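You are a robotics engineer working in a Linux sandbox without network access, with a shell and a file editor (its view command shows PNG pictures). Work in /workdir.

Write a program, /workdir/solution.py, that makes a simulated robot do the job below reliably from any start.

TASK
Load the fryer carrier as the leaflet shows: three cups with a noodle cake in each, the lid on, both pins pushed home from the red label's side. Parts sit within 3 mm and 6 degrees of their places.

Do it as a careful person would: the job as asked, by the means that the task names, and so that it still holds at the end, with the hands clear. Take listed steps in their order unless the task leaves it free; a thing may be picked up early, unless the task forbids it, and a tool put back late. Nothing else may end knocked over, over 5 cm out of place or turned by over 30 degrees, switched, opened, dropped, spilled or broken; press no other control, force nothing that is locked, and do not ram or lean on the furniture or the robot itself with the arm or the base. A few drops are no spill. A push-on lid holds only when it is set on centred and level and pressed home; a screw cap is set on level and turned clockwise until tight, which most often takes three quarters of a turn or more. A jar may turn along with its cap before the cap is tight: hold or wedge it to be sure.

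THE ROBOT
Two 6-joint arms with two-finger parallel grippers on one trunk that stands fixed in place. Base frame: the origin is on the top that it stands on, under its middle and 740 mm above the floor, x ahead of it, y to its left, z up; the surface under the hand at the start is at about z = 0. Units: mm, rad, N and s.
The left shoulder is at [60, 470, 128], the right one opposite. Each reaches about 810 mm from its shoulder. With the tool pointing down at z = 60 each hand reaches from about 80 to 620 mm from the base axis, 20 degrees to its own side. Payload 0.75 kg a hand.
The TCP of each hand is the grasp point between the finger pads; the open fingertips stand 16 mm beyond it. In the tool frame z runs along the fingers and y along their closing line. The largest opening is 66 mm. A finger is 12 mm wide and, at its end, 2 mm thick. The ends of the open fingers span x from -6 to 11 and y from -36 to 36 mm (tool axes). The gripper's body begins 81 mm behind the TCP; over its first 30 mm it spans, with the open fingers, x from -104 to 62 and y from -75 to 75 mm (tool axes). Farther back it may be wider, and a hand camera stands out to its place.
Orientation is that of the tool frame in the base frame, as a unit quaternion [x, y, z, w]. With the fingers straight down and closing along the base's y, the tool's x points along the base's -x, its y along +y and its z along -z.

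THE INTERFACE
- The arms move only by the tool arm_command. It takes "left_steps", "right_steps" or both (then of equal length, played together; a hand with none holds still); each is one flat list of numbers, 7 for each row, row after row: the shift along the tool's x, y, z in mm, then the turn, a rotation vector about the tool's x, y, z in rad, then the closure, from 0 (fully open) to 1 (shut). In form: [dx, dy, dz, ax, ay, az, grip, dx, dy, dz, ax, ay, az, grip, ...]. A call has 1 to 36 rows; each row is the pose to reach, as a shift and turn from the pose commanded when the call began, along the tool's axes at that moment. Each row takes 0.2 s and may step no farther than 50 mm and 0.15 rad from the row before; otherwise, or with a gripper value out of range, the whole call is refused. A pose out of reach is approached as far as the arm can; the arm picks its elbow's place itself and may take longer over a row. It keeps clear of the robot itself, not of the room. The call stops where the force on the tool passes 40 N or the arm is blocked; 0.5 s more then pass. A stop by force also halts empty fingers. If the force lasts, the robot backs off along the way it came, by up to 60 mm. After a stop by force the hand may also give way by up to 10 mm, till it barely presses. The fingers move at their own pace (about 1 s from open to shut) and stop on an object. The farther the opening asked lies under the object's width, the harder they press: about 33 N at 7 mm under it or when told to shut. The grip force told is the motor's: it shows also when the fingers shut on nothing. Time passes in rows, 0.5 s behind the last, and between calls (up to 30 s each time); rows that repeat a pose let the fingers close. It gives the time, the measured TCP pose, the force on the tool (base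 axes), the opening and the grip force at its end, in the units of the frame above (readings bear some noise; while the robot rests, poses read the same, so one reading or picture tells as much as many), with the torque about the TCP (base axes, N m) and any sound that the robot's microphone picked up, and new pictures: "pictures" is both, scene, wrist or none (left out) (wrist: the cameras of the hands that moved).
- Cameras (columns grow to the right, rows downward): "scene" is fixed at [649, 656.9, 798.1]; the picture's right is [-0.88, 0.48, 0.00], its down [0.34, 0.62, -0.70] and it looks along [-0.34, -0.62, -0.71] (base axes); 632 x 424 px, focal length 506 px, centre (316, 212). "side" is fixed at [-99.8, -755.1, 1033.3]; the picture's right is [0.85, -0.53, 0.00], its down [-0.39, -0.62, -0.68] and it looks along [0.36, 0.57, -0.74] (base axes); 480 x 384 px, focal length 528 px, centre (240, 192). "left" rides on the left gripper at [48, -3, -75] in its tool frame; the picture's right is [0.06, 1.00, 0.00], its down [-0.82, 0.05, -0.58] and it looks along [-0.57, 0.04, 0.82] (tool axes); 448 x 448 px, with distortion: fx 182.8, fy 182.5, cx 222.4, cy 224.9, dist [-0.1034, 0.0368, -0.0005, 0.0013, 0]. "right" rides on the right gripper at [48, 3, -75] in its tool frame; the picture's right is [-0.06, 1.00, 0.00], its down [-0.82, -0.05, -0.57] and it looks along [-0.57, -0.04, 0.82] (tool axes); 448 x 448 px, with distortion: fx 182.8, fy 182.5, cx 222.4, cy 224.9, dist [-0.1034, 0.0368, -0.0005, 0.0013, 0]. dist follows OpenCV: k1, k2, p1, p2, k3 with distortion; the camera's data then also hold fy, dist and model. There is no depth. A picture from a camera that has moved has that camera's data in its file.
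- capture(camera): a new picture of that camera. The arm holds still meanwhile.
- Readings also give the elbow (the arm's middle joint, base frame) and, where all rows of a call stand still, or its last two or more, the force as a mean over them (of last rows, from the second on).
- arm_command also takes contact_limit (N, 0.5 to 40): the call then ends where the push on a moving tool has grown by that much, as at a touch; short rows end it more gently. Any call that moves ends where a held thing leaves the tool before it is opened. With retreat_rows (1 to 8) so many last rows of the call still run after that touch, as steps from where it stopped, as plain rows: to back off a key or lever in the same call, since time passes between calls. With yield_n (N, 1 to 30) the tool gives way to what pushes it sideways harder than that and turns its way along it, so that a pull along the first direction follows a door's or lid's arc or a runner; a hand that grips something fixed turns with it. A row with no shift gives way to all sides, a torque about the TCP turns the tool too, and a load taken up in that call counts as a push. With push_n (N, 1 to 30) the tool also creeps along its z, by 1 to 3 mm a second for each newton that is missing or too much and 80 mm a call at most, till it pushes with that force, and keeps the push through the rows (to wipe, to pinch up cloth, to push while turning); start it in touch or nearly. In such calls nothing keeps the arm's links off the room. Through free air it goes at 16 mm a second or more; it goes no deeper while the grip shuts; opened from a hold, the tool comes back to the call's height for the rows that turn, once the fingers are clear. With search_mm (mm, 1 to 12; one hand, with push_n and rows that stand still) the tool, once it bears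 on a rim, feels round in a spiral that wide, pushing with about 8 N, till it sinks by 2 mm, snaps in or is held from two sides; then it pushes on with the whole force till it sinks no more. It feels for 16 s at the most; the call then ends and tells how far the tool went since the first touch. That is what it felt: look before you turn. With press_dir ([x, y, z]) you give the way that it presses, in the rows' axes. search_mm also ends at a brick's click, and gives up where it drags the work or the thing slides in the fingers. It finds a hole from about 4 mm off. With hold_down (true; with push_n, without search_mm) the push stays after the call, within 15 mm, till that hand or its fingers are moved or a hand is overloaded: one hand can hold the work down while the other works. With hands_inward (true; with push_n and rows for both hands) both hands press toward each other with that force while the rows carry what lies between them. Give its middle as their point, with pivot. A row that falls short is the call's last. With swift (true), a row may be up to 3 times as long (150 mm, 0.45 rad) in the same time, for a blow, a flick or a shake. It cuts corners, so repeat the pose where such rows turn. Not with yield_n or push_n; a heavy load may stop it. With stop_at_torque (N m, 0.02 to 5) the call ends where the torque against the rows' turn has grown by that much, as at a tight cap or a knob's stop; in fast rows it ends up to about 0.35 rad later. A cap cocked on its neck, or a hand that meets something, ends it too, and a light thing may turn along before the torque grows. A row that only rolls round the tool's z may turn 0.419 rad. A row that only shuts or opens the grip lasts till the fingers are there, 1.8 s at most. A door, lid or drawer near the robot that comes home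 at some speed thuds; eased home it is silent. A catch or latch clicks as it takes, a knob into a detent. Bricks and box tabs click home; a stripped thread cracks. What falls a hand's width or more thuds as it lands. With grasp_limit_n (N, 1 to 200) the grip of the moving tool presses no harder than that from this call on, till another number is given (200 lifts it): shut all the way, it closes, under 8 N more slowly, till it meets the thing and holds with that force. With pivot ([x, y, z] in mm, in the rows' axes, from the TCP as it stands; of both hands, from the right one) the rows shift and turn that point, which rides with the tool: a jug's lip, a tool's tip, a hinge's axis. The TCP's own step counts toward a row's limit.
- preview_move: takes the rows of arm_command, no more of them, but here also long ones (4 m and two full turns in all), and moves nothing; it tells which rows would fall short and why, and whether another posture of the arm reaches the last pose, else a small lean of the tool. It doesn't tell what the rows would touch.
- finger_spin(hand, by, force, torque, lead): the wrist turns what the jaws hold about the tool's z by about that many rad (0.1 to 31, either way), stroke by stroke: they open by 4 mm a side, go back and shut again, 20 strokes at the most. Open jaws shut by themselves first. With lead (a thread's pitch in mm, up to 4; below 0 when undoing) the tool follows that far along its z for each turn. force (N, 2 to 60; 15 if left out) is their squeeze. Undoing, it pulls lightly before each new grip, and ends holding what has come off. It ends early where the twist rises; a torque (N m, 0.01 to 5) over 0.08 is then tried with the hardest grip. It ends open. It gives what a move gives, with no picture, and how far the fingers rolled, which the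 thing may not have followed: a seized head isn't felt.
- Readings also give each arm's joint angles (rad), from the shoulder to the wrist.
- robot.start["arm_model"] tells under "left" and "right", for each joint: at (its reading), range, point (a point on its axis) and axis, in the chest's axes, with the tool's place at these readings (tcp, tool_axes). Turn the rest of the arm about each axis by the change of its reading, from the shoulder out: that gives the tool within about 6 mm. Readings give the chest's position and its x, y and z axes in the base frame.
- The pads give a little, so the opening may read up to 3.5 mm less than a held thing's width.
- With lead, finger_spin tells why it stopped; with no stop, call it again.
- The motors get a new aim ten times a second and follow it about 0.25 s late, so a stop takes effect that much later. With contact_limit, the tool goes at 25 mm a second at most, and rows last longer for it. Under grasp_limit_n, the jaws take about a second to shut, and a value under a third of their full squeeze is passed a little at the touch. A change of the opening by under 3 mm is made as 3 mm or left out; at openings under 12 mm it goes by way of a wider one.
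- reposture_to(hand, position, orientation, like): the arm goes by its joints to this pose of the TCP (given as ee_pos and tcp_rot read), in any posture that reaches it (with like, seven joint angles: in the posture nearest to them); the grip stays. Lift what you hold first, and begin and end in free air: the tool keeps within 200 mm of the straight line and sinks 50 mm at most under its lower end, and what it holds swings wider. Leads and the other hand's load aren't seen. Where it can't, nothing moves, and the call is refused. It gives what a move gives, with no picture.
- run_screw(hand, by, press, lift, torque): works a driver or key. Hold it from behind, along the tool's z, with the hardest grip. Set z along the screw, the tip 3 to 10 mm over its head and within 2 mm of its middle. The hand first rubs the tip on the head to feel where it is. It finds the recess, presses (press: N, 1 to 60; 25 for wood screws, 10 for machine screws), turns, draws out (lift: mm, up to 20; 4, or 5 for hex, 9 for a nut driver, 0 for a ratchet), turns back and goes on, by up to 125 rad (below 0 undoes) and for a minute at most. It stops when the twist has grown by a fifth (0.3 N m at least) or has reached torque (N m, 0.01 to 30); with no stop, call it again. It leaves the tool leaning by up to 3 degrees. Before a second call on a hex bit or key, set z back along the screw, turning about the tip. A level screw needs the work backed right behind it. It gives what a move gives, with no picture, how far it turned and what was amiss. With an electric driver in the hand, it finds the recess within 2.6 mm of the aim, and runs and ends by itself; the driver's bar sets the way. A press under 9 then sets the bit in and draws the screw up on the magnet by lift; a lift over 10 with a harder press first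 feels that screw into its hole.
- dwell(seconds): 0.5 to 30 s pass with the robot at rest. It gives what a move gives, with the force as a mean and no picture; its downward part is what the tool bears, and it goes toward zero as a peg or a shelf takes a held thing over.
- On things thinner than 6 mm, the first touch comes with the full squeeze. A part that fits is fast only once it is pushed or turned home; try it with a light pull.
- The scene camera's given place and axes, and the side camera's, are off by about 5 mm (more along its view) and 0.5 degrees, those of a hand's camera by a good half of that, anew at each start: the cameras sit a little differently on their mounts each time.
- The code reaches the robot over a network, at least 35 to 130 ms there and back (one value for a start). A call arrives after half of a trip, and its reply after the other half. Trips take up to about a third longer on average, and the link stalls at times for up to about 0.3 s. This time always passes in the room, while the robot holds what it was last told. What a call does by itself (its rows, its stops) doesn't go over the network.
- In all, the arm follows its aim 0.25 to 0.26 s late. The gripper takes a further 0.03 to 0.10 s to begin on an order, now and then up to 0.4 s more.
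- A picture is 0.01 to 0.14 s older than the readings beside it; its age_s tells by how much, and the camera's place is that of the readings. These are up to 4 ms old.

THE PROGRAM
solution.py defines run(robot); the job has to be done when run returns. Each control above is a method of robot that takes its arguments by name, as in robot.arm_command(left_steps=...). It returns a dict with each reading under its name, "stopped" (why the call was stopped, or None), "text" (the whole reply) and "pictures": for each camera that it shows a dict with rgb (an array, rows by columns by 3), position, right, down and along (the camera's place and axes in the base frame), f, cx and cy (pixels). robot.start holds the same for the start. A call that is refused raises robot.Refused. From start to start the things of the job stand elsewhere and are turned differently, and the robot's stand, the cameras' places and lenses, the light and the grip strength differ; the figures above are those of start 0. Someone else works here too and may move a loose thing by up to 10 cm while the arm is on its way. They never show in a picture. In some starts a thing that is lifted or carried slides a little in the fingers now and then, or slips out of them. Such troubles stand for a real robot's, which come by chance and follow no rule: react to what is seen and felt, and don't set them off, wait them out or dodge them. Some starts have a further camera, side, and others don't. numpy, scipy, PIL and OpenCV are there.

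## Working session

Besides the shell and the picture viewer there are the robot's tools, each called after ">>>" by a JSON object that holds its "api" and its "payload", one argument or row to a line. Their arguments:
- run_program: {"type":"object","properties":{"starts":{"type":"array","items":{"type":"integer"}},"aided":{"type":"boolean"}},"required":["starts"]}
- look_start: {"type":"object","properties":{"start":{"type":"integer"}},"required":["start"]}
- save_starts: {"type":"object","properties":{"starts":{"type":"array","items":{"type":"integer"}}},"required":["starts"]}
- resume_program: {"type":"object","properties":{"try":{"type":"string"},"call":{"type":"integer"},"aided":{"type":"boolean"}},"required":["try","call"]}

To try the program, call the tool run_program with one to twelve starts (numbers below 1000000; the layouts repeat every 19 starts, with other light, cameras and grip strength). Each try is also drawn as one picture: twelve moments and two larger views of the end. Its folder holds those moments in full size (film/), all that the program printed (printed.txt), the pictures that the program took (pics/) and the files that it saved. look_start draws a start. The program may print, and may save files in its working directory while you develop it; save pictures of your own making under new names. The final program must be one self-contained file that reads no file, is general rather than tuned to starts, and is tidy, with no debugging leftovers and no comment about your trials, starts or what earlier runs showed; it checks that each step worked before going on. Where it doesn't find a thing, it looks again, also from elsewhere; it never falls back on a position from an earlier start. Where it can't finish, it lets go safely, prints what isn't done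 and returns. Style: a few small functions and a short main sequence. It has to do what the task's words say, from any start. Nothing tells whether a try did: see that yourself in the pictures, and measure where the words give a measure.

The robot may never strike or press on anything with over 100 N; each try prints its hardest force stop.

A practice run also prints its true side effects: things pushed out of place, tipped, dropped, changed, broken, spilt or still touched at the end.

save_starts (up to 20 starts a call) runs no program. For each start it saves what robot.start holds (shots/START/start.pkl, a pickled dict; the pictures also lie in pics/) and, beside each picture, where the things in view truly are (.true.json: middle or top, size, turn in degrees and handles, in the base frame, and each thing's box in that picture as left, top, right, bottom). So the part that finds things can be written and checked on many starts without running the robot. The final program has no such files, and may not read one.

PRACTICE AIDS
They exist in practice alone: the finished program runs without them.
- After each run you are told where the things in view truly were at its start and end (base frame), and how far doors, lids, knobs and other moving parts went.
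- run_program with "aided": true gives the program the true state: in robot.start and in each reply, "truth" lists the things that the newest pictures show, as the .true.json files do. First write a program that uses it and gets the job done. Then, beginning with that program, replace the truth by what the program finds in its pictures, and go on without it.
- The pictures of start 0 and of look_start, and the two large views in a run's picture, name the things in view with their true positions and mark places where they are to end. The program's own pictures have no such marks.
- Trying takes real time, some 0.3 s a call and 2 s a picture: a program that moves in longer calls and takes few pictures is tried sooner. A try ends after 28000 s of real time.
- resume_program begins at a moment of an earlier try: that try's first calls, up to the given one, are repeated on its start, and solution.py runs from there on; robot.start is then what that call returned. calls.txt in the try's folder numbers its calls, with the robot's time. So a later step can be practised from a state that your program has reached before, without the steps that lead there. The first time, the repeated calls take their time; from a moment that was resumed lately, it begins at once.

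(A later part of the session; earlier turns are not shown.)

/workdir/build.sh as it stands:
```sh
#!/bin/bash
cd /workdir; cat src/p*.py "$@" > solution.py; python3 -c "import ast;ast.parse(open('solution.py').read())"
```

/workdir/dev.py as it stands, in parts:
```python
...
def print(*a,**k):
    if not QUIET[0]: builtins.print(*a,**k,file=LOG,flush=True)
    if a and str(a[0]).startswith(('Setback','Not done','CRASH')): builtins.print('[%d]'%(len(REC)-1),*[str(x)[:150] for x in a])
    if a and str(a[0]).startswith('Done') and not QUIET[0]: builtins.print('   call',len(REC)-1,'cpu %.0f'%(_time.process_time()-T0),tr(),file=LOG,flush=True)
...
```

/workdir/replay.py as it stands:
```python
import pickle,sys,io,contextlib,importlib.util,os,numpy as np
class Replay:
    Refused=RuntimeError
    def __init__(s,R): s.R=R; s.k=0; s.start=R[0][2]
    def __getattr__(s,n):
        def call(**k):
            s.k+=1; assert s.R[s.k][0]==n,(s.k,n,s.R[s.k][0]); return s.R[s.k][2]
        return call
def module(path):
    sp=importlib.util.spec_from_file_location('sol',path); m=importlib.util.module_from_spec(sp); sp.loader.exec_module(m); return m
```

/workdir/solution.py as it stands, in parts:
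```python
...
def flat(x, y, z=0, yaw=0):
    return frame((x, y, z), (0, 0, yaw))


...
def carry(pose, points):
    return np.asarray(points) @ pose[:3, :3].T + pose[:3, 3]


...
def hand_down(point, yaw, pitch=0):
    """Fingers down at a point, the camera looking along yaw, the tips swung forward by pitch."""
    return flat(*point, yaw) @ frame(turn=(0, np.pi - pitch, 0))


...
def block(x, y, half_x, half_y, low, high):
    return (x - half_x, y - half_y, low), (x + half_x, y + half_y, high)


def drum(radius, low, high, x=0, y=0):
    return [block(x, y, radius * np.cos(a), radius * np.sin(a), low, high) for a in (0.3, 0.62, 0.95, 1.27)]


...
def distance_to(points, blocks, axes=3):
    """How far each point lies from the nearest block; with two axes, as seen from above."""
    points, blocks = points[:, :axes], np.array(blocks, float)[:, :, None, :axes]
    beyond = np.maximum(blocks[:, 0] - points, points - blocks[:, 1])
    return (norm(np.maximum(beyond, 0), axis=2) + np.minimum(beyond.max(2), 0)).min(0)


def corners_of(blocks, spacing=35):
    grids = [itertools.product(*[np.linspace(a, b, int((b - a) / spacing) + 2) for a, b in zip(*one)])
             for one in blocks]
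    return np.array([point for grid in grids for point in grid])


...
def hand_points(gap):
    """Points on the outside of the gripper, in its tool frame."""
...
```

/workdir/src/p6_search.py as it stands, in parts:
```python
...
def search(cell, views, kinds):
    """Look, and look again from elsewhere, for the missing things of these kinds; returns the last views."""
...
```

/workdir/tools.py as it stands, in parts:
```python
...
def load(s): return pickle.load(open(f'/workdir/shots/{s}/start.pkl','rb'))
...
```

```bash
cd /workdir && cat dev.py drop.py pv.py mock.py sub.py res.py lg.sh; ls runs | tail -30; df -h /workdir | tail -1
```

```text
# ---- development aids
import pickle, time as _time, builtins, sys, os, inspect
REC=[]; OVER=[0]; QUIET=[False]; MOVES=[]; CAMS={}; TRUTH=[None]; CELL=[None]
LOG=open('log.txt','w'); T0=_time.process_time()
def print(*a,**k):
    if not QUIET[0]: builtins.print(*a,**k,file=LOG,flush=True)
    if a and str(a[0]).startswith(('Setback','Not done','CRASH')): builtins.print('[%d]'%(len(REC)-1),*[str(x)[:150] for x in a])
    if a and str(a[0]).startswith('Done') and not QUIET[0]: builtins.print('   call',len(REC)-1,'cpu %.0f'%(_time.process_time()-T0),tr(),file=LOG,flush=True)
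def tr(): return ' '.join('%s(%d,%d,%d|%d,%d)'%(t['name'][-4:].strip(),*t['centre'],t['yaw'],t['tilt']) for t in TRUTH[0] or [] if t['centre'][2]>24 and 'leaf' not in t['name'])
class Tap:
    def __init__(s,robot):
        s.robot=robot; s.start=robot.start; s.Refused=robot.Refused; s.n=0; s.pre=[]
        if robot.start.get('time_s',1)>0.01 and os.path.exists('/workdir/resume.txt'):
            run,n=open('/workdir/resume.txt').read().split()
            s.pre=pickle.load(open(f'/workdir/runs/{run}/rec.pkl','rb'))[:int(n)+1]; s.start=s.pre[0][2]
        if os.path.exists('/workdir/restart.txt'): s.start=pickle.load(open('/workdir/shots/%s/start.pkl'%open('/workdir/restart.txt').read().strip(),'rb'))
        REC.append(('start',{},s.start)); TRUTH[0]=s.start.get('truth')
    def __getattr__(s,name):
        f=getattr(s.robot,name)
        def call(**k):
            s.n+=1; QUIET[0]=s.n<len(s.pre)
            if QUIET[0]: assert s.pre[s.n][0]==name,('desync',s.n)
            r=s.pre[s.n][2] if QUIET[0] else f(**k); REC.append((name,k,r))
            if r.get('truth') and r.get('pictures'): TRUTH[0]=r['truth']
            x=[l[:200] for l in r['text'].split('\n') if not l.startswith(('left_','right_','chest','time','truth','left joints','right joints','pictures','stops so far','taken'))]
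            if x or r['stopped']: print('   [%d]'%s.n,x or r['stopped'])
            return r
        return call
np.set_printoptions(precision=1,suppress=True,linewidth=200)
def show(e): return '%s %s'%(np.round(e[:3],1),np.round(np.degrees(e[3:]),1))
_follow=Arm.follow
def follow_logged(self,course,**k):
    q0,p0=self.joints,self.play.copy()
    try: _follow(self,course,**k)
    finally: MOVES.append((len(REC)-1,self.side,q0,p0,np.array(course),self.joints,self.softness(self.joints)))
Arm.follow=follow_logged
_settle=Arm.settle
def settle_logged(self,pose,*a,**k):
    n=len(REC); r=_settle(self,pose,*a,**k); print('  settle',r,len(REC)-n,show(gap_between(self.pose(),pose))); return r
Arm.settle=settle_logged
_fing=Arm.set_fingers
def fing_logged(self,o,*a):
    _fing(self,o,*a)
    if o==0 or abs(self.gap-o)>2: print('  fingers [%d]'%(len(REC)-1),self.side,o,self.gap,self.cell.reply[self.side+'_finger_force'])
Arm.set_fingers=fing_logged
_lower=lower
def lower(arm,pose,*a):
    n=len(REC); r=_lower(arm,pose,*a); print('  lower [%d]'%(len(REC)-1),r,len(REC)-n,show(gap_between(arm.pose(),pose)),arm.cell.reply[arm.side+'_force']); return r
_feel=feel_in
def feel_in(arm,pose):
    n=len(REC); r=_feel(arm,pose); print('  feel [%d]'%(len(REC)-1),r,len(REC)-n,show(gap_between(arm.pose(),pose)),arm.cell.reply[arm.side+'_force']); return r
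_feed=feed_pin
def feed_pin(cell,arm,y,roll,lift):
    r=_feed(cell,arm,y,roll,lift); print('  feed [%d]'%(len(REC)-1),lift,'%.1f'%r); return r
_across=look_across
def look_across(cell,arm):
    p=arm.load.pose(); _across(cell,arm); q=arm.load.pose(); T=[t for t in TRUTH[0] or [] if 'pin' in t['name'] and norm(t['centre']-p[:3,3])<30]
    print('  across [%d]'%(len(REC)-1),'z,slope %.1f %.1f -> %.1f %.1f'%(carry(p,(17,0,0))[2],np.degrees(p[2,0]),carry(q,(17,0,0))[2],np.degrees(q[2,0])),[(t['centre'][2],t['tilt']) for t in T])
_chk=check_load
def check_load(cell,arm,view,*a):
    g=arm.grasped; _chk(cell,arm,view,*a); e=step_of(inv(PINCH)@arm.load.seat@inv(g)@PINCH)
    print('  load [%d]'%(len(REC)-1),arm.load.kind.name,'ref' if a else 'TURNED' if g is not arm.grasped else '',show(e))
_ys=yellow_share
def yellow_share(view,cake,*a):
    r=_ys(view,cake,*a); print('  yellow',len(a),'%.2f'%r); return r
def entry_truth(arm,tag):
    if not (arm.load and arm.load.kind in (CAKE,CUP) and TRUTH[0]): return
    cell=arm.cell; cell.robot.capture(camera=arm.side); p=carry(arm.load.pose(),(0,0,18 if arm.load.kind is CAKE else 23)); C=cell.carrier.pose()
    near=lambda w:min([t for t in TRUTH[0] if w in t['name']],key=lambda t:norm((t['centre']-p)[:2]),default=None)
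    y=min(WELLS,key=lambda y:norm((carry(C,(0,y,0))-p)[:2])); me=near('noodle' if arm.load.kind is CAKE else 'cup')
    if not me or not near('fryer') or not near('cup'): return
    well=carry(truth_pose(near('fryer'))[1],(0,y,0)); tgt=np.array(near('cup')['centre']) if arm.load.kind is CAKE else well
    ty=arm.pose()[:2,1]; ty/=norm(ty); M=np.array([[-ty[1],ty[0]],ty])
    print('  ENTRY',tag,arm.load.kind.name,arm.side,'%.2f'%np.arccos(-arm.pose()[2,2]),*['%.1f'%v for v in (*M@(p-carry(C,(0,y,0)))[:2],*M@(me['centre']-tgt)[:2],*M@(tgt-well)[:2],me['centre'][2]-p[2],me['tilt'])])
def settle_entry(self,pose,*a,**k):
    r=settle_logged(self,pose,*a,**k)
    if a[1:]==(10,): entry_truth(self,'a')
    return r
Arm.settle=settle_entry
_pe=pin_effort
def pin_effort(cell,posts,shift):
    r=_pe(cell,posts,shift); print('  pin_effort',shift,'%.1f'%r); return r
_pick=pick
def pick(cell,plan):
    g=plan.thing.pose()@plan.grip
    print('PICK [%d]'%(len(REC)-1),plan.thing.kind.name,plan.way.arm.side,'cost %.1f'%plan.cost,g[:3,3],'pitch %.2f'%np.arccos(-g[2,2]),plan.way.arm.solve(g)); return _pick(cell,plan)
_capture=Cell.capture
def capture_logged(self,c):
    v=_capture(self,c); v.call=len(REC)-1; return v
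Cell.capture=capture_logged
_fit=View.fit
def fit_logged(self,outline_at,layer,guess,cov):
    f=_fit(self,outline_at,layer,guess,cov)
    fr=sys._getframe(1); th=fr.f_locals.get('thing'); name=th.kind.name if th else '-'
    cam=self.camera(); OVER[0]+=1; call=getattr(self,'call',0); CAMS[call]=cam
    print('  fit %d [%d] %s %s %.2f len %d moved %s at %s'%(OVER[0],call,fr.f_code.co_name[:4],name,f.score,f.length,show(gap_between(cam@f.pose,cam@guess)),np.round((cam@f.pose)[:3,3],1)))
    if QUIET[0]: return f
    im=cv2.resize(self.picture['rgb'],None,fx=2,fy=2,interpolation=cv2.INTER_CUBIC)
    o=outline_at(f.pose); X=carry(f.pose,o[:,:3])
    for u in self.project(X[self.shows(X)]): cv2.circle(im,tuple(int(v) for v in np.round(u*2+.5)),1,(255,0,255),-1)
    cv2.putText(im,'%d %s %.2f'%(OVER[0],name,f.score),(5,25),0,.8,(255,255,0),2)
    os.makedirs('ov',exist_ok=True); cv2.imwrite('ov/%03d.jpg'%OVER[0],im[:700,:,::-1] if self.arm else im[:,:,::-1],[1,80])
    return f
View.fit=fit_logged
def truth_pose(t):
    n=t['name']; c=np.array(t['centre']); a=np.radians(t['yaw'])
    if 'fryer' in n: return CARRIER,flat(c[0],c[1],0,a+np.pi/2)@flat(-74.5,0)
    if 'cup' in n: return CUP,flat(c[0],c[1],c[2]-23)
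    if 'noodle' in n: return CAKE,flat(c[0],c[1],c[2]-18)
    if 'lid' in n: return LID,flat(c[0],c[1],c[2]-15.5,a+np.pi/2)
    if 'pin' in n: return PIN,flat(c[0],c[1],c[2],a+np.pi/2)@flat(-17,0)
    if 'dish' in n: return DISH,flat(c[0],c[1],0,a+np.pi/2)
    if 'leaflet' in n: return LEAFLET,flat(c[0],c[1],0,a+np.pi/2)
    return None,None
if os.path.exists('/workdir/stub_identify'):
    def identify(cell,views,kinds=None):
        T=[t for v in views for t in REC[v.call][2].get('truth',[])]
        for t in T[::-1]:
            k,p=truth_pose(t)
            free=[x for x in cell.things if x.kind is k and not x.found]
            if k in kinds and free and p[2,3]<12 and all(norm((o.pose()-p)[:2,3])>20 for o in cell.known(k)): free[0].put(p,4,3)
_confirm=confirm
def confirm(cell,views,thing,pose):
    q=QUIET[0]; QUIET[0]=q or thing.dropped
    r=_confirm(cell,views,thing,pose); QUIET[0]=q; T=[truth_pose(t) for v in views for t in REC[v.call][2].get('truth',[])] if len(REC)>1 else []
    e=min([(norm((thing.pose()-p)[:2,3]),np.degrees(yaw_of(thing.pose()@inv(p)))) for k,p in T if k is thing.kind],default=(-1,0))
    print('CONFIRM [%d]'%(len(REC)-1),thing.kind.name,thing.found,'sure' if r else '',pose[:2,3],thing.pose()[:2,3],'%.0f'%np.degrees(yaw_of(thing.pose())),'err %.1f %.0f'%e if thing.found else '','tilt %.1f'%thing.tilt); return r
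_run=run
if os.path.exists('/workdir/restart.txt'):
    _ready=get_ready
    def get_ready(cell): cell.reply=cell.robot.dwell(seconds=.5); _ready(cell)
_cell=Cell.__init__
def cell_init(self,r): _cell(self,r); CELL[0]=self
Cell.__init__=cell_init
def run(robot):
    try: _run(Tap(robot))
    except Exception:
        import traceback; print('CRASH',traceback.format_exc().strip().split('\n')[-1]); print(traceback.format_exc())
    finally:
        import resource; print('rss',resource.getrusage(0).ru_maxrss//1024)
        pickle.dump(REC,open('rec.pkl','wb')); pickle.dump((MOVES,CAMS,CELL[0].belief.state),open('moves.pkl','wb'))
if os.path.exists('/workdir/survey_only'):
    def _run(robot):
        cell=Cell(robot)
        for arm in cell.arms: find_fingers(cell, arm, View(robot.start["pictures"][arm.side], arm))
        get_ready(cell)
_pick1=pick; DROPS=[]; DR=[]
def pick(cell,plan):
    _pick1(cell,plan); arm=plan.way.arm
    if not DR:
        DR.append(np.random.default_rng(int(abs(sum(cell.robot.start['left_ee_pos']))*10))); DROPS.extend([CUP,CAKE]+[[LID],[PIN]][DR[0].integers(2)])
    if plan.thing.kind in DROPS:
        DROPS.remove(plan.thing.kind); g=DR[0]; h=g.uniform(90,150); tilt=g.uniform(.3,.9)*(plan.thing.kind is not LID)
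        arm.rise(h); pose=arm.pose(); keep=arm.opening
        try: arm.slide(pose@frame(turn=(0,-tilt,0)))
        except Setback: pass
        arm.set_fingers(OPEN); arm.set_fingers(keep); arm.slide(pose); cell.robot.capture(camera='scene')
        print('Setback: TEST DROP',plan.thing.kind.name,'h %d tilt %.1f'%(h,tilt),[(t['name'][-4:],t['centre'],t['tilt']) for t in TRUTH[0] or [] if t["tilt"]>5])
def run(robot):
    import re,json
    st=pickle.load(open('/workdir/shots/86/start.pkl','rb'))
    class R: start=st; arm_command=robot.arm_command
    R.arm_command=staticmethod(robot.arm_command)
    cell=Cell(R); cell.reply=robot.dwell(seconds=.5); out=[]; arm=cell.arms[0]
    for bearing in (-0.6,):
      F=flat(*arm.shoulder[:2],0,bearing); cell.travel(arm,F@hand_down((230,0,200),0)); q=arm.joints; sag,fr=arm.softness(q); back=inv(arm.chain(q+sag+arm.play*fr)[0])
      for pitch,radii in ((0.05,(120,135,150,165,180,195,210)),(-0.25,(110,130,150,170)),(0.25,(150,175,200,225)),(0.45,(190,215,240,265))):
        for r in radii:
          for h in np.arange(-5,6)*np.pi/6:
            zs=[200]+list(range(130,9,-5)); rows=[step_of(back@F@hand_down((r,0,z),0,pitch)@flat(0,0,0,h)) for z in zs]
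            try: rep=robot.preview_move(left_steps=[float(x) for row in rows for x in (*row,0)]); t=rep['text']
            except robot.Refused as e: t='REFUSED '+str(e)
            out.append((pitch,r,h,t))
    json.dump(out,open('pv.json','w')); builtins.print(out[3][3][:700]); builtins.print(out[70][3][:300])
# smoke test: ideal arms, vision stubbed; optional random setbacks.  mock.py FAULTRATE STARTS...
import sys,time,os,copy; os.environ['OMP_NUM_THREADS']=os.environ['OPENBLAS_NUM_THREADS']='1'
from replay import *; from tools import *; from numpy.linalg import inv,norm
os.makedirs('/tmp/m%d'%os.getpid(),exist_ok=True); os.chdir('/tmp/m%d'%os.getpid()); m=module('/workdir/solution.py')
rate=float(sys.argv[1]); rng=np.random.default_rng(int(time.time()))
class Robot:
    Refused=RuntimeError
    def __init__(s,n): s.start=load(n); s.r=dict(s.start); s.n=0
    def capture(s,camera): s.n+=1; return {'pictures':{camera:s.start['pictures'][camera]},'text':'','stopped':None}
    def dwell(s,seconds): return s.r
    def arm_command(s,**k):
        s.n+=1; cell=m.CELL[0]; r=dict(s.r); r['text']=''; r['stopped']=None; r['pictures']={}
        for arm in cell.arms:
            rows=k.get(arm.side+'_steps')
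            if rows is None: continue
            rows=np.reshape(rows,(-1,7)); assert len(rows)<=36
            d=np.diff(np.vstack([np.zeros(7),rows]),axis=0); assert norm(d[:,:3],axis=1).max()<=50 and norm(d[:,3:6],axis=1).max()<=.15
            q=arm.joints.copy(); p0=arm.chain(q)[0]
            for row in rows:
                for _ in range(4):
                    p,J,_=arm.chain(q); q=q+np.linalg.solve(J,m.gap_between(p0@m.twist(row[:6]),p))
            full=np.zeros(7); full[m.JOINTS]=q; r[arm.side+'_joint angles']=list(full)
            gap=66*(1-rows[-1,6]); tip=m.carry(arm.tool(q),(0,0,10))
            if gap<5:
                if r[arm.side+'_finger_gap']<64 and r.get(arm.side+'shut'): gap=r[arm.side+'_finger_gap']
                elif k.get('grasp_limit_n')!=10:
                    t=min([t for t in cell.known() if t.kind in m.GRASPS],key=lambda t:norm(m.carry(t.pose(),(0,0,m.GRASPS[t.kind].height))-tip))
                    gap=39.9 if t.kind is m.PIN and t.holder is cell.carrier and r[arm.side+'_finger_gap']>50 else m.GRASPS[t.kind].width
            r[arm.side+'shut']=rows[-1,6]>.95; r[arm.side+'_finger_gap']=gap
        if rng.random()<rate/4: r['stopped']='stopped (mock)'
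        s.r=r; return r
def fit(self,outline_at,layer,guess,cov):
    outline_at(guess); f=m.Fit(guess); f.length=200; f.score=np.float64(.7 if rng.random()>rate else .2); return f
m.View.fit=fit
m.Arm.softness=lambda s,j:np.array([np.zeros(6),np.full(6,1e-6)])
m.yellow_share=lambda v,c,*a:0 if a and rng.random()>5*rate else 1
col=m.View.colour; m.View.colour=lambda s,n:np.ones(s.size[::-1])
for n in map(int,sys.argv[2:]):
    T=[m.truth_pose(t) for t in truth(n)]; where={}
    def identify(cell,views,kinds):
        for th in cell.things:
            if th.kind in kinds and not th.found:
                free=[p for k,p in T if k is th.kind and all(norm((o.pose()-p)[:2,3])>20 for o in cell.known(k))]
                if free: th.put(m.flat(*free[0][:2,3],0,m.yaw_of(free[0])),2,1)
    m.identify=identify; m.REC.clear(); r=Robot(n); t0=time.time(); m.LOG.seek(0); m.LOG.truncate()
    m.run(r); L=open('log.txt').read()
    print(n,'calls',r.n,'%.0fs'%(time.time()-t0),'DONE' if 'Done: pin 2' in L else 'FAIL',L[L.index('Traceback'):][-900:] if 'Traceback' in L else '',flush=True)
def sub(path,*pairs):
    s=open(path).read()
    for a,b in pairs:
        assert a in s,(path,a)
        s=s.replace(a,b)
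    open(path,'w').write(s)
def between(path,a,b,new):
    s=open(path).read(); i=s.index(a); j=s.index(b,i) if b else len(s)
    open(path,'w').write(s[:i]+new+s[j:])
import sys,glob,pickle,os,re,numpy as np
# final state from the truth in an aided run's record
for d in sorted(glob.glob('/workdir/runs/'+sys.argv[1])):
    L=open(d+'/log.txt').read(); R=pickle.load(open(d+'/rec.pkl','rb'))
    T=[r[2]['truth'] for r in R if r[2].get('truth') and r[2].get('pictures')]
    o=[]
    if T:
        T=T[-1]; c=[t for t in T if 'fryer' in t['name']]
        if c:
            c=c[0]; a=np.radians(c['yaw']+90); M=np.array([[np.cos(a),np.sin(a)],[-np.sin(a),np.cos(a)]])
            for t in T:
                p=M@(np.array(t['centre'][:2])-c['centre'][:2])+(74.5,0)
                if t is not c and 'leaf' not in t['name'] and t['centre'][2]>24: o.append('%s(%.0f,%.0f,%.0f|%.0f)'%(t['name'][-4:].strip(),*p,t['centre'][2],t['tilt']))
    print(os.path.basename(d),len(R),'cpu',re.findall(r'cpu (\d+)',L)[-1:], 'DONE' if 'Done: pin 2' in L else 'FAIL',' '.join(o))
#!/bin/bash
# lg.sh RUN FROM TO : log lines between two call numbers
awk -v a=$2 -v b=$3 '{ if (match($0,/\[[0-9]+\]/)) c=substr($0,RSTART+1,RLENGTH-2)+0; if (c>=a && c<=b) print }' runs/$1/log.txt | cut -c1-${4:-200}
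016_start80
016_start81
016_start82
016_start83
017_start78
017_start80
017_start84
017_start85
017_start86
017_start87
017_start88
017_start89
018_start86
019_start86
020_start86
021_start86
022_start86
023_start86
024_start86
026_start86
027_start86
028_start90
028_start91
028_start92
028_start93
028_start94
028_start95
028_start96
028_start98
029_start86
/dev/vda        252G  4.1G   78G   5% /
```

```bash
cd /workdir && python3 -c "
import json
d=json.load(open('runs/029_start86/pv.json'))
print(len(d))
import collections
for x in d[:6]: print(x)
print(collections.Counter(x[3][:60] for x in d).most_common(12))
print(sorted(set(x[0] for x in d)),sorted(set(x[1] for x in d)),sorted(set(round(x[2],2) for x in d)))
"
```

```text
209
[0.05, 120, -2.6179938779914944, "left hand would fall short: row 9, 10, 11, 12, 13, 14, 15, 16, 17, 18, 19, 20, 21, 22, 23, 24, 25, 26 (row 9: the arm would meet the robot's body; short by 5.0 mm and 0.0 rad; no clear posture reaches the last pose from here)"]
[0.05, 120, -2.0943951023931953, "left hand would fall short: row 9, 10, 11, 12, 13, 14, 15, 16, 17, 18, 19, 20, 21, 22, 23, 24, 25, 26 (row 9: the arm would meet the robot's body; short by 5.0 mm and 0.0 rad; no clear posture reaches the last pose from here)"]
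[0.05, 120, -1.5707963267948966, "left hand would fall short: row 9, 10, 11, 12, 13, 14, 15, 16, 17, 18, 19, 20, 21, 22, 23, 24, 25, 26 (row 9: the arm would meet the robot's body; short by 6.0 mm and 0.0 rad; no clear posture reaches the last pose from here)"]
[0.05, 120, -1.0471975511965976, "left hand would fall short: row 9, 10, 11, 12, 13, 14, 15, 16, 17, 18, 19, 20, 21, 22, 23, 24, 25, 26 (row 9: the arm would meet the robot's body; short by 5.0 mm and 0.0 rad; no clear posture reaches the last pose from here)"]
[0.05, 120, -0.5235987755982988, "left hand would fall short: row 9, 10, 11, 12, 13, 14, 15, 16, 17, 18, 19, 20, 21, 22, 23, 24, 25, 26 (row 9: the arm would meet the robot's body; short by 5.0 mm and 0.0 rad; no clear posture reaches the last pose from here)"]
[0.05, 120, 0.0, "left hand would fall short: row 14, 15, 16, 17, 18, 19, 20, 21, 22, 23, 24, 25, 26 (row 14: the arm would meet the robot's body; short by 7.0 mm and 0.0 rad; no clear posture reaches the last pose from here; it does with the tool turned by [0.297, 0.436, 0.0] rad about the base axes)"]
[('every row is in reach', 85), ('left hand would fall short: row 9, 10, 11, 12, 13, 14, 15, 1', 24), ('left hand would fall short: row 11, 12, 13, 14, 15, 16, 17, ', 18), ('left hand would fall short: row 16, 17, 18, 19, 20, 21, 22, ', 12), ('left hand would fall short: row 10, 11, 12, 13, 14, 15, 16, ', 11), ('left hand would fall short: row 15, 16, 17, 18, 19, 20, 21, ', 9), ('left hand would fall short: row 22, 23, 24, 25, 26 (row 22: ', 8), ('left hand would fall short: row 26 (row 26: the arm would me', 7), ('left hand would fall short: row 21, 22, 23, 24, 25, 26 (row ', 7), ('left hand would fall short: row 24, 25, 26 (row 24: the arm ', 7), ('left hand would fall short: row 23, 24, 25, 26 (row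 23: the ', 5), ('left hand would fall short: row 13, 14, 15, 16, 17, 18, 19, ', 4)]
[-0.25, 0.05, 0.25, 0.45] [110, 120, 130, 135, 150, 165, 170, 175, 180, 190, 195, 200, 210, 215, 225, 240, 265] [-2.62, -2.09, -1.57, -1.05, -0.52, 0.0, 0.52, 1.05, 1.57, 2.09, 2.62]
```

```bash
cd /workdir && python3 -c "
import json,re,collections
d=json.load(open('runs/029_start86/pv.json'))
zs=[200]+list(range(130,9,-5))
t=collections.defaultdict(list)
for p,r,h,x in d:
    m=re.search(r'short: row (\d+)',x)
    t[p,r].append('%4d'%zs[int(m.group(1))-1]+('b' if 'body' in x else '?') if m else '   . ')
for k,v in t.items(): print('%5.2f %3d'%k,*v)
"; grep -h ENTRY runs/028*/log.txt
```

```text
 0.05 120   95b   95b   95b   95b   95b   70b   95b   95b   95b   95b   95b
 0.05 135   75b   95b   95b   95b   95b   10b   95b   95b   95b   95b   75b
 0.05 150   45b   80b   95b   90b   45b   10b   45b   90b   95b   80b   45b
 0.05 165    .    60b   60b   60b    .    10b    .    60b   60b   60b    . 
 0.05 180    .    35b   10b   35b    .     .     .    35b   10b   35b    . 
 0.05 195    .     .     .     .     .     .     .     .     .     .     . 
 0.05 210    .     .     .     .     .     .     .     .     .     .     . 
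-0.25 110   90b   85b   85b   90b   90b   95b   90b   85b   85b   90b   90b
-0.25 130   90b   85b   85b   85b   85b    .    85b   85b   85b   85b   90b
-0.25 150    .    75b   85b   85b    .     .     .    85b   85b   75b    . 
-0.25 170    .     .     .     .     .     .     .     .     .     .     . 
 0.25 150   65b   85b   95b   90b   65b   20b   65b   95b   95b   85b   65b
 0.25 175   30b   60b   60b   60b   20b   20b   20b   65b   60b   60b   30b
 0.25 200   10b   20b   25b   20b    .     .     .    20b   25b   25b   10b
 0.25 225    .     .     .     .     .     .     .     .     .     .     . 
 0.45 190   60b   65b   55b   65b   30b   35b   30b   65b   55b   65b   50b
 0.45 215   35b   30b   40b   25b    .     .     .    25b   40b   30b   35b
 0.45 240   30b    .     .     .     .     .     .     .     .     .    30b
 0.45 265    .     .     .     .     .     .     .     .     .     .     . 
  ENTRY a cup left 0.24 0.7 -0.5 0.8 0.5 0.0 0.0 -0.1 1.0
  ENTRY a cup left 0.06 -0.1 -0.6 0.9 1.2 0.0 0.0 0.0 1.0
  ENTRY a cup left 0.06 0.0 0.2 -1.2 0.6 0.0 0.0 -0.8 1.0
  ENTRY a cake right 0.25 0.1 -0.4 0.0 0.0 -0.1 -0.7 -0.4 0.0
  ENTRY a cup right 0.07 -0.3 0.5 0.0 0.5 0.0 0.0 1.2 179.0
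  ENTRY a cup left 0.05 -0.7 -0.1 -0.4 -0.3 0.0 0.0 -1.0 1.0
  ENTRY a cup left 0.05 -0.3 0.6 0.1 0.5 0.0 0.0 -0.9 1.0
  ENTRY a cup left 0.07 0.0 -0.1 -0.8 -0.3 0.0 0.0 -0.6 1.0
  ENTRY a cup left 0.05 -0.8 -0.3 -0.6 -1.1 0.0 0.0 -1.0 1.0
  ENTRY a cup left 0.04 -0.1 0.6 -0.3 0.5 0.0 0.0 -0.4 0.0
  ENTRY a cup left 0.05 -0.3 -0.7 -0.0 -1.1 0.0 0.0 -0.3 0.0
  ENTRY a cup left 0.04 -0.3 0.1 -0.8 -0.8 0.0 0.0 -0.6 0.0
  ENTRY a cup left 0.25 0.3 -0.3 -0.2 0.4 0.0 0.0 -2.0 0.0
  ENTRY a cup left 0.05 0.3 -0.4 0.4 -0.4 0.0 0.0 -0.4 0.0
  ENTRY a cup left 0.05 0.7 0.0 -0.3 0.4 0.0 0.0 -0.0 1.0
  ENTRY a cup left 0.06 0.1 0.8 0.6 -0.7 0.0 0.0 -1.0 1.0
  ENTRY a cup left 0.05 -0.4 0.4 -1.2 0.6 0.0 0.0 -0.2 1.0
  ENTRY a cup left 0.06 0.2 0.5 0.6 0.6 0.0 0.0 -1.4 0.0
```

```bash
cd /workdir && ./build.sh && cat > sh1.py <<'E'
import json,re,numpy as np
from replay import *
m=module('/workdir/solution.py')
d=json.load(open('runs/029_start86/pv.json'))
zs=[200]+list(range(130,9,-5))
P=[];Y=[]
for p,r,h,x in d:
    k=re.search(r'short: row (\d+)',x); k=int(k.group(1))-1 if k else 99
    for i,z in enumerate(zs):
        if z>=15 and 0<i<=k: P.append(m.hand_down((r,0,z),0,p)@m.flat(0,0,0,h)); Y.append(i==k)
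P=np.array(P);Y=np.array(Y); print(len(Y),Y.sum())
def dist(v):
    a,b,w,z0,z1,R,H=v
    g=np.array([(x,y,z) for x in np.linspace(-a,b,4) for y in np.linspace(-w,w,7) for z in np.linspace(-z0,-z1,4)])
    X=np.einsum('nij,kj->nki',P[:,:3,:3],g)+P[:,None,:3,3]
    q=np.stack([np.hypot(X[...,0],X[...,1])-R,X[...,2]-H],-1)
    return (np.linalg.norm(np.maximum(q,0),axis=-1)+np.minimum(q.max(-1),0)).min(1)
def loss(v):
    D=dist(v); return (np.maximum(D[Y],0)**2).sum()*5+(np.maximum(-D[~Y],0)**2).sum()*.3
from scipy.optimize import minimize
for v0 in ([30,30,75,81,111,90,175],[40,40,100,81,150,60,175],[20,20,75,60,130,80,160]):
    r=minimize(loss,v0,method='Powell'); D=dist(r.x); print(r.x.round(),round(r.fun),D[Y].max().round(1),D[~Y].min().round(1))
# with the hull that exists
hp=m.hand_points(66)
X=np.einsum('nij,kj->nki',P[:,:3,:3],hp)+P[:,None,:3,3]
for R,H in ((85,178),(90,178),(95,180),(100,180)):
    q=np.stack([np.hypot(X[...,0],X[...,1])-R,X[...,2]-H],-1); D=(np.linalg.norm(np.maximum(q,0),axis=-1)+np.minimum(q.max(-1),0)).min(1)
    print(R,H,D[Y].max().round(1),(D[Y]>0).sum(),(D[~Y]<0).mean())
E
python3 sh1.py
```

```text
3806 117
[ 18.   9.  40.  69. 225. 127. 161.] 10473 12.3 -25.2
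[ 20.  11.  42.  61. 166. 124. 153.] 10298 15.4 -22.6
[ 18.   9.  40.  69. 225. 127. 162.] 10472 12.2 -25.1
85 178 14.9 11 0.40824071564109515
90 178 9.9 10 0.44348061805367306
95 180 4.9 10 0.5031173759826512
100 180 2.0 4 0.5782054757386825
```

```bash
cd /workdir && cat > sh2.py <<'E'
import json,re,numpy as np,collections
from replay import *
m=module('/workdir/solution.py')
d=json.load(open('runs/029_start86/pv.json'))
zs=[200]+list(range(130,9,-5))
hp=m.hand_points(66); body=m.corners_of([m.block(0,0,45,75,-111,-81)],25)
def cramp(P):
    return min(m.distance_to(m.carry(P,hp),m.drum(108,0,98)).min(), m.distance_to(m.carry(P,body),m.drum(96,0,182)).min())
t=collections.defaultdict(list)
for p,r,h,x in d:
    k=re.search(r'short: row (\d+)',x); z=zs[int(k.group(1))-1] if k else 0
    c=cramp(m.hand_down((r,0,max(z,20)),0,p)@m.flat(0,0,0,h))
    t[p,r].append('%4d'%c+('F' if z>=20 else ' '))
for k,v in t.items(): print('%5.2f %3d'%k,*v)
E
python3 sh2.py
```

```text
 0.05 120   -9F  -16F  -17F  -16F   -9F  -17F   -9F  -16F  -17F  -16F   -9F
 0.05 135  -15F  -10F   -9F  -10F   -9F  -16    -9F  -10F   -9F  -10F  -15F
 0.05 150  -10F  -25F   -9F  -15F  -10F  -16   -10F  -15F   -9F  -25F  -10F
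 0.05 165   -3   -18F   -7F  -18F  -12   -11   -12   -18F   -7F  -18F   -3 
 0.05 180   -3    -4F    0    -4F   -1     2    -1    -4F    0    -4F   -3 
 0.05 195   -3    -2    12    -1     2    17     2    -1    12    -2    -3 
 0.05 210   -3     1    27     6    11    32    11     6    27     1    -3 
-0.25 110   -5F  -16F  -20F  -15F   -8F    1F   -8F  -20F  -20F  -15F   -5F
-0.25 130    0F  -10F  -12F  -13F   -3F   -2    -3F  -13F  -12F  -10F    0F
-0.25 150   12    -6F    4F    3F    1     2     1     3F    4F   -6F   12 
-0.25 170   22    13    18    13    13    15    13    13    18    13    22 
 0.25 150  -22F  -32F  -27F  -32F  -22F  -24F  -22F  -30F  -27F  -32F  -22F
 0.25 175  -21F  -26F  -16F  -26F  -21F  -15F  -21F  -26F  -16F  -26F  -21F
 0.25 200  -31   -15F    1F  -15F   -4     5    -4   -15F    1F  -15F  -31 
 0.25 225  -18     0    24     5     9    30     9     5    24     0   -18 
 0.45 190  -20F  -26F  -17F  -26F  -21F  -11F  -21F  -26F  -17F  -26F  -30F
 0.45 215  -29F  -15F    2F  -15F   -8     7    -8   -15F    2F  -15F  -29F
 0.45 240  -18F   -1    21     2     6    32     6     2    21    -1   -18F
 0.45 265   -1    17    46    27    31    57    31    27    46    17    -1 
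```

```bash
cd /workdir && cat > sh3.py <<'E'
import json,re,numpy as np,collections
from replay import *
m=module('/workdir/solution.py')
d=json.load(open('runs/029_start86/pv.json'))
zs=[200]+list(range(130,9,-5))
P=[];Y=[]
for p,r,h,x in d:
    k=re.search(r'short: row (\d+)',x); z=zs[int(k.group(1))-1] if k else 0
    P.append(m.hand_down((r,0,30),0,p)@m.flat(0,0,0,h)); Y.append(z>=25)
P=np.array(P);Y=np.array(Y); out=[]
def D(a,w,z):
    g=np.array([(x,y,-z) for x in (-a,a) for y in (-w,0,w)]); X=np.einsum('nij,kj->nki',P[:,:3,:3],g)+P[:,None,:3,3]
    return np.hypot(X[...,0],X[...,1]).min(1)
for a in range(0,60,5):
  for w in range(40,110,5):
    for z in range(40,150,10):
        x=D(a,w,z); e,R=min((((x>R)&Y).sum()*2+((x<=R)&~Y).sum(),R) for R in range(60,170,2)); out.append((e,a,w,z,R))
print(sorted(out)[:12]); _,a,w,z,R=min(out); t=collections.defaultdict(list)
for (p,r,h,_),x,y in zip(d,D(a,w,z),Y): t[p,r].append('%4d'%(x-R)+('F' if y else ' '))
for k,v in t.items(): print('%5.2f %3d'%k,*v)
E
python3 sh3.py
```

```text
[(np.int64(18), 5, 45, 100, 136), (np.int64(19), 0, 40, 100, 144), (np.int64(19), 0, 45, 100, 140), (np.int64(19), 0, 45, 110, 142), (np.int64(19), 0, 50, 90, 140), (np.int64(19), 0, 50, 100, 138), (np.int64(19), 5, 50, 100, 134), (np.int64(19), 5, 50, 110, 136), (np.int64(19), 5, 55, 90, 134), (np.int64(19), 5, 55, 100, 132), (np.int64(19), 5, 60, 90, 130), (np.int64(19), 10, 50, 100, 130)]
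 0.05 120  -40F  -60F  -65F  -60F  -40F  -25F  -40F  -60F  -65F  -60F  -40F
 0.05 135  -26F  -45F  -50F  -45F  -26F  -10   -26F  -45F  -50F  -45F  -26F
 0.05 150  -12F  -30F  -35F  -30F  -12F    4   -12F  -30F  -35F  -30F  -12F
 0.05 165    2   -16F  -20F  -16F    2    19     2   -16F  -20F  -16F    2 
 0.05 180   16    -1F   -5    -1F   16    34    16    -1F   -5    -1F   16 
 0.05 195   31    13     9    13    31    49    31    13     9    13    31 
 0.05 210   45    28    24    28    45    64    45    28    24    28    45 
-0.25 110  -21F  -39F  -44F  -39F  -21F   -6F  -21F  -39F  -44F  -39F  -21F
-0.25 130   -2F  -20F  -24F  -20F   -2F   13    -2F  -20F  -24F  -20F   -2F
-0.25 150   17     0F   -4F    0F   17    33    17     0F   -4F    0F   17 
-0.25 170   36    19    15    19    36    53    36    19    15    19    36 
 0.25 150  -30F  -49F  -54F  -49F  -30F  -15   -30F  -49F  -54F  -49F  -30F
 0.25 175   -6F  -24F  -29F  -24F   -6     9    -6   -24F  -29F  -24F   -6F
 0.25 200   17     0    -4F    0    17    34    17     0    -4F    0F   17 
 0.25 225   42    25    20    25    42    59    42    25    20    25    42 
 0.45 190   -8F  -25F  -29F  -25F   -8F    6F   -8F  -25F  -29F  -25F   -8F
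 0.45 215   15F    0F   -4F    0F   15    31    15     0F   -4F    0F   15F
 0.45 240   40F   24    20    24    40    56    40    24    20    24    40F
 0.45 265   64    49    45    49    64    81    64    49    45    49    64 
```

```bash
cd /workdir && cat slips.py ds.py replay.py tools.py; grep -c slipped runs/01[3-7]*/log.txt | grep -v ':0'; grep -h "Setback\|Not done" runs/028_start9[0-3]/log.txt | cut -c1-170
```

```text
import sys,re,glob,numpy as np
for d in sorted(sum([glob.glob('/workdir/runs/'+a) for a in sys.argv[1:]],[])):
    try: L=open(d+'/log.txt').read().split('\n')
    except: continue
    out=[];first=False;held=None
    for l in L:
        if l.startswith('PICK'): held=l.split()[2]; first=True; n=0
        if l.startswith('Done') : held=None
        m=re.match(r'\s+fit (\d+) \[(\d+)\] meas (\w+) ([\d.]+) len (\d+) moved \[(.*?)\] \[(.*?)\]',l)
        if m and held==m[3]:
            s=np.array(m[6].split(),float); a=np.array(m[7].split(),float)
            lim=(4,6) if held=='cake' else (1.8,3)
            if np.linalg.norm(s)>lim[0] or np.linalg.norm(a)>lim[1] or float(m[4])<.55: out.append('%s[%s]#%d %s %s %s'%(held,m[2],n,m[4],s,a))
            n+=1
    print(d.split('/')[-1],len(out)); [print('    ',o) for o in out[:9]]
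import sys,glob,os,pickle; os.environ['OMP_NUM_THREADS']=os.environ['OPENBLAS_NUM_THREADS']='1'
from replay import *; from rv import rec; from tools import *
from numpy.linalg import inv,norm
os.makedirs('/tmp/w',exist_ok=True); os.chdir('/tmp/w'); m=module('/workdir/solution.py'); m.QUIET[0]=True
np.set_printoptions(precision=1,suppress=True,linewidth=200)
class Run:
    def __init__(s,name,calibrated=True):
        s.R=R=rec(name); s.name=name
        class Rb: start=R[0][2]
        s.cell=m.Cell(Rb); s.moves,s.cams,st=pickle.load(open(f'/workdir/runs/{name}/moves.pkl','rb'))
        if calibrated: s.cell.belief.state[:42]=st[:42]
        s.caps=[k for k,r in enumerate(R) if r[0]=='capture']
    def view(s,k):
        s.cell.reply=next(r[2] for r in s.R[k::-1] if r[0]!='capture'); cam=s.R[k][1]['camera']
        arm={a.side:a for a in s.cell.arms}.get(cam); v=m.View(s.R[k][2]["pictures"][cam],arm,s.cell.gains[cam],[a.pose() for a in s.cell.arms if a is not arm]); v.call=k; return v
    def truth(s,k): return [(*m.truth_pose(t),t) for t in s.R[k][2].get('truth',[])]
def runs(pat): return sorted(os.path.basename(r) for r in glob.glob('/workdir/runs/'+pat) if os.path.exists(r+'/rec.pkl'))
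def draw(v,pose,outline,im=None,k=1,col=(255,0,255)):
    im=up(v.picture['rgb'],k).copy() if im is None else im; X=m.carry(pose,outline[:,:3])
    for u in v.project(X[v.shows(X)]): cv2.circle(im,tuple(int(x) for x in np.round(u*k+(k-1)/2)),1 if k>1 else 0,col,-1)
    return im
import pickle,sys,io,contextlib,importlib.util,os,numpy as np
class Replay:
    Refused=RuntimeError
    def __init__(s,R): s.R=R; s.k=0; s.start=R[0][2]
    def __getattr__(s,n):
        def call(**k):
            s.k+=1; assert s.R[s.k][0]==n,(s.k,n,s.R[s.k][0]); return s.R[s.k][2]
        return call
def module(path):
    sp=importlib.util.spec_from_file_location('sol',path); m=importlib.util.module_from_spec(sp); sp.loader.exec_module(m); return m
import pickle, json, numpy as np, cv2
def load(s): return pickle.load(open(f'/workdir/shots/{s}/start.pkl','rb'))
def truth(s):
    T={}
    out=[]
    for c in ['scene','side','left','right']:
        try: t=json.load(open(f'/workdir/shots/{s}/pics/000_{c}.true.json'))['things']
        except FileNotFoundError: continue
        for a in t:
            k=(a['name'],tuple(a['centre']))
            if k not in T: T[k]=a; out.append(a)
    return out
def save(p,rgb): cv2.imwrite(p,cv2.cvtColor(np.ascontiguousarray(rgb),cv2.COLOR_RGB2BGR))
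def up(im,k): return cv2.resize(im,None,fx=k,fy=k,interpolation=cv2.INTER_CUBIC)
def grid(ims,n):
    h=max(i.shape[0] for i in ims); w=max(i.shape[1] for i in ims)
    rows=(len(ims)+n-1)//n
    G=np.zeros((rows*h,n*w,3),np.uint8)
    for k,i in enumerate(ims): G[k//n*h:k//n*h+i.shape[0],k%n*w:k%n*w+i.shape[1]]=i
    return G
runs/016_start78/log.txt:1
Setback: TEST DROP cup h 123 tilt 0.4 []
Setback: the cup has slipped
Setback: the hand doesn't get down to the cup
Setback: the hand doesn't get down to the cup
Setback: the hand doesn't get down to the cup
Setback: the hand doesn't get down to the cup
Setback: the hand doesn't get down to the cup
Setback: TEST DROP cake h 124 tilt 0.8 []
Setback: the cake has slipped
Setback: the right arm stopped in row 2 (right hand): the held thing left the tool; the commanded pose is now the measured one
Setback: the way is out of reach
Setback: the way is out of reach
Setback: the way is out of reach
Setback: the way is out of reach
Setback: the way is out of reach
Setback: the way is out of reach
Not done: cake 2, cake 3, lid, pin 1, pin 2
Setback: TEST DROP cup h 115 tilt 0.7 [(' cup', [92.0, 110.0, 28.0], 90)]
Setback: the cup has slipped
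Setback: TEST DROP cake h 113 tilt 0.5 [(' cup', [302.0, -31.0, 31.0], 180)]
Setback: the cake has slipped
Setback: the way is out of reach
Setback: the cake has slipped
Setback: the cake has slipped
Setback: the right arm stopped in row 3 (right hand): the force on the tool passed its limit at 45 N (the readings are from after the stop); the commanded pose is now the
Setback: the right arm stopped in row 2 (right hand): the force on the tool passed its limit at 49 N (the readings are from after the stop); the commanded pose is now the
Setback: the hand doesn't get down to the cake
Setback: the way is out of reach
Setback: the way is out of reach
Setback: the way is out of reach
Not done: cake 1, cake 2, cake 3, lid, pin 1, pin 2
Setback: the cup is not where it was
Setback: TEST DROP cup h 106 tilt 0.3 [(' cup', [-112.0, 98.0, 28.0], 90)]
Setback: the cup has slipped
Setback: TEST DROP cake h 103 tilt 0.7 [(' cup', [-112.0, 98.0, 28.0], 90)]
Setback: the cake has slipped
Setback: the left arm stopped in row 1 (left hand): the held thing left the tool; the commanded pose is now the measured one
Setback: the left arm stopped in row 4 (left hand): the held thing left the tool; the commanded pose is now the measured one
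Setback: the left arm stopped in row 5 (left hand): the force on the tool passed its limit at 43 N (the readings are from after the stop); the commanded pose is now the m
Setback: the left arm stopped in row 5 (left hand): the force on the tool passed its limit at 46 N (the readings are from after the stop); the commanded pose is now the m
Setback: the way is out of reach
Setback: the way is out of reach
Setback: the way is out of reach
Not done: cake 1, cake 2, cake 3, lid, pin 1, pin 2
Setback: the left arm stopped in row 4 (left hand): the force on the tool passed its limit at 44 N (the readings are from after the stop); the commanded pose is now the m
Setback: the left arm stopped in row 3 (left hand): the force on the tool passed its limit at 41 N (the readings are from after the stop); the commanded pose is now the m
Setback: the left arm stopped in row 5 (left hand): the force on the tool passed its limit at 43 N (the readings are from after the stop); the commanded pose is now the m
Setback: the left arm stopped in row 3 (left hand): the force on the tool passed its limit at 48 N (the readings are from after the stop); the commanded pose is now the m
Setback: the left arm stopped in row 3 (left hand): the force on the tool passed its limit at 48 N (the readings are from after the stop); the commanded pose is now the m
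Setback: the left arm stopped in row 3 (left hand): the force on the tool passed its limit at 54 N (the readings are from after the stop); the commanded pose is now the m
Setback: the left arm stopped in row 3 (left hand): the force on the tool passed its limit at 45 N (the readings are from after the stop); the commanded pose is now the m
Setback: TEST DROP cup h 148 tilt 0.5 []
Setback: the cup has slipped
Setback: the hand doesn't get down to the cup
Setback: TEST DROP cake h 118 tilt 0.5 []
Setback: the cake has slipped
Setback: no way to move the cake
Setback: no way to move the cake
Setback: no way to move the cake
Setback: no way to move the cake
Setback: no way to move the cake
Setback: no way to move the cake
Not done: cake 1, cake 2, cake 3, lid, pin 1, pin 2
```

```bash
cd /workdir && ./lg.sh 028_start90 385 520 220 | grep -v "^  fit" | head -90; cat rv.py yv.py tr.py
```

```text
  lower [390] True 2 [ 0.  -0.3 -2. ] [ 0.  -0.2 -0. ] [1.7, 1.7, 4.3]
  settle True 2 [-0.3  0.4  1.3] [0.1 0.3 0.1]
  yellow 0 1.00
  yellow 2 0.00
Done: cake 1
   call 395 cpu 110 rier(387,71,43|-91,0) cup(313,71,31|-96,0) cup(314,139,31|-56,0) cup(312,4,31|-106,0) cake(314,4,30|3,0)
PICK [395] cake right cost 3.4 [ 207.6 -255.5   41.1] pitch 0.45 [ 0.9 -0.3  2.7  0.1  0.4 -0.2]
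  settle True 1 [-0.7  0.5 -0.7] [-0.2 -0.2  0.2]
  lower [403] True 2 [-0.4 -0.3  0.1] [0.  0.2 0.1] [-0.7, 1.3, 7.1]
  settle True 0 [-0.4 -0.3  0.1] [0.  0.2 0.1]
   [404] ['stopped in row 4 (right hand): the held thing left the tool; the commanded pose is now the measured one']
  yellow 0 0.97
  load [405] cake ref [-0.6 -0.  -0.1] [ 0.  -0.2 -0. ]
   [406] ['stopped in row 2 (right hand): the held thing left the tool; the commanded pose is now the measured one']
Setback: the right arm stopped in row 2 (right hand): the held thing left the tool; the commanded pose is now the measured one
  yellow 0 0.83
  yellow 0 0.06
CONFIRM [412] cake True sure [ 208. -252.] [ 209.  -251.5] 180 err 4.0 180 tilt 3.1
CONFIRM [422] cake True sure [ 209.  -251.5] [ 208.3 -253.3] 180 err 3.6 180 tilt 3.1
PICK [422] cake right cost 10.5 [ 214.6 -259.6   18.3] pitch 0.78 [0.4 0.2 2.4 0.8 1.1 0.6]
  settle True 1 [-0.9  0.3  0.2] [ 0.   0.2 -0. ]
  lower [430] True 2 [0.4 0.1 0.2] [ 0.   0.  -0.1] [-7.7, -5.9, 5.6]
  settle True 0 [0.4 0.1 0.2] [ 0.   0.  -0.1]
   [431] ['stopped in row 4 (right hand): the held thing left the tool; the commanded pose is now the measured one']
  yellow 0 1.00
  load [432] cake ref [ 0.7 -0.   0.1] [-0.   0.1  0. ]
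  yellow 0 0.95
  load [437] cake  [ 1.  -0.3  0.9] [0.  0.  0.1]
  lower [439] True 2 [ 1.4  0.5 -0.3] [ 0.1 -0.3 -0.1] [-0.7, -1.7, 4.3]
CONFIRM [453] cake True sure [190. 150.] [183.9 133.7] 62 err 15.5 62 tilt 1.6
PICK [453] cake left cost 2.7 [195.5 166.2  27.8] pitch 0.91 [ 1.1  0.   2.7 -0.1 -0.5  2.1]
Setback: the way is out of reach
CONFIRM [469] cake True sure [192.4 149.5] [184.2 133.5] 62 err 15.6 62 tilt 1.6
PICK [469] cake left cost 2.8 [195.9 166.   27.8] pitch 0.91 [ 1.1  0.   2.7 -0.1 -0.5  2.1]
Setback: the way is out of reach
CONFIRM [486] cake True sure [192.8 149.3] [184.2 133.4] 62 err 15.7 62 tilt 1.6
PICK [486] cake left cost 2.8 [195.8 166.   27.8] pitch 0.91 [ 1.1  0.   2.7 -0.  -0.5  2.1]
Setback: the way is out of reach
CONFIRM [503] cake True sure [192.7 149.2] [184.1 133.2] 62 err 15.9 62 tilt 1.6
PICK [503] cake left cost 2.8 [195.8 165.7  27.8] pitch 0.91 [ 1.1  0.   2.7 -0.1 -0.5  2.1]
Setback: the way is out of reach
CONFIRM [519] cake True sure [192.7 149. ] [184.5 132.8] 62 err 16.2 62 tilt 1.6
PICK [519] cake left cost 2.9 [196.1 165.4  27.8] pitch 0.91 [ 1.1  0.   2.7 -0.1 -0.5  2.1]
import sys,pickle,numpy as np,cv2
from tools import *
def rec(run): return pickle.load(open(f'/workdir/runs/{run}/rec.pkl','rb'))
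if __name__=='__main__':
    R=rec(sys.argv[1]); ims=[]
    for k in sys.argv[2:]:
        n,a,r=R[int(k)]
        for c,p in r['pictures'].items():
            im=p['rgb'].copy()
            if c in('left','right'): im=up(im[90:340,80:370],1.6)
            cv2.putText(im,f'{k} {c}',(4,16),0,.5,(255,255,0),1); ims.append(im)
    save('v/r.png',grid(ims,3))
from ds import *
import cv2
r=Run(sys.argv[1]); ims=[]
for k in map(int,sys.argv[2:]):
    v=r.view(k); im=v.picture['rgb'].copy(); y=np.uint8(v.colour('yellow')*255)
    ims.append(np.vstack([im[:340],cv2.merge([y]*3)[:340]]))
cv2.imwrite('/workdir/v/r.png',np.hstack(ims)[:,:,::-1])
import sys,pickle,numpy as np
R=pickle.load(open(f'/workdir/runs/{sys.argv[1]}/rec.pkl','rb')); a,b=int(sys.argv[2]),int(sys.argv[3]); w=sys.argv[4]; last=None
for k in range(a,b+1):
    n,x,r=R[k]
    if n=='arm_command':
        s='left' if 'left_steps' in x else 'right'
        if len(sys.argv)>5: print(k,s[0],len(x[s+'_steps'])//7,r['time_s'],r[s+'_ee_pos'],r[s+'_finger_gap'],r[s+'_force'],(r['stopped'] or '')[:60],[l for l in r['text'].split('\n') if 'sound' in l or 'thud' in l])
    elif r.get('truth'):
        o=' '.join('(%d,%d,%d|%d,%d)'%(*t['centre'],t['yaw'],t['tilt']) for t in r['truth'] if w in t['name'])
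        if o!=last and o: print(k,'   ',o); last=o
```

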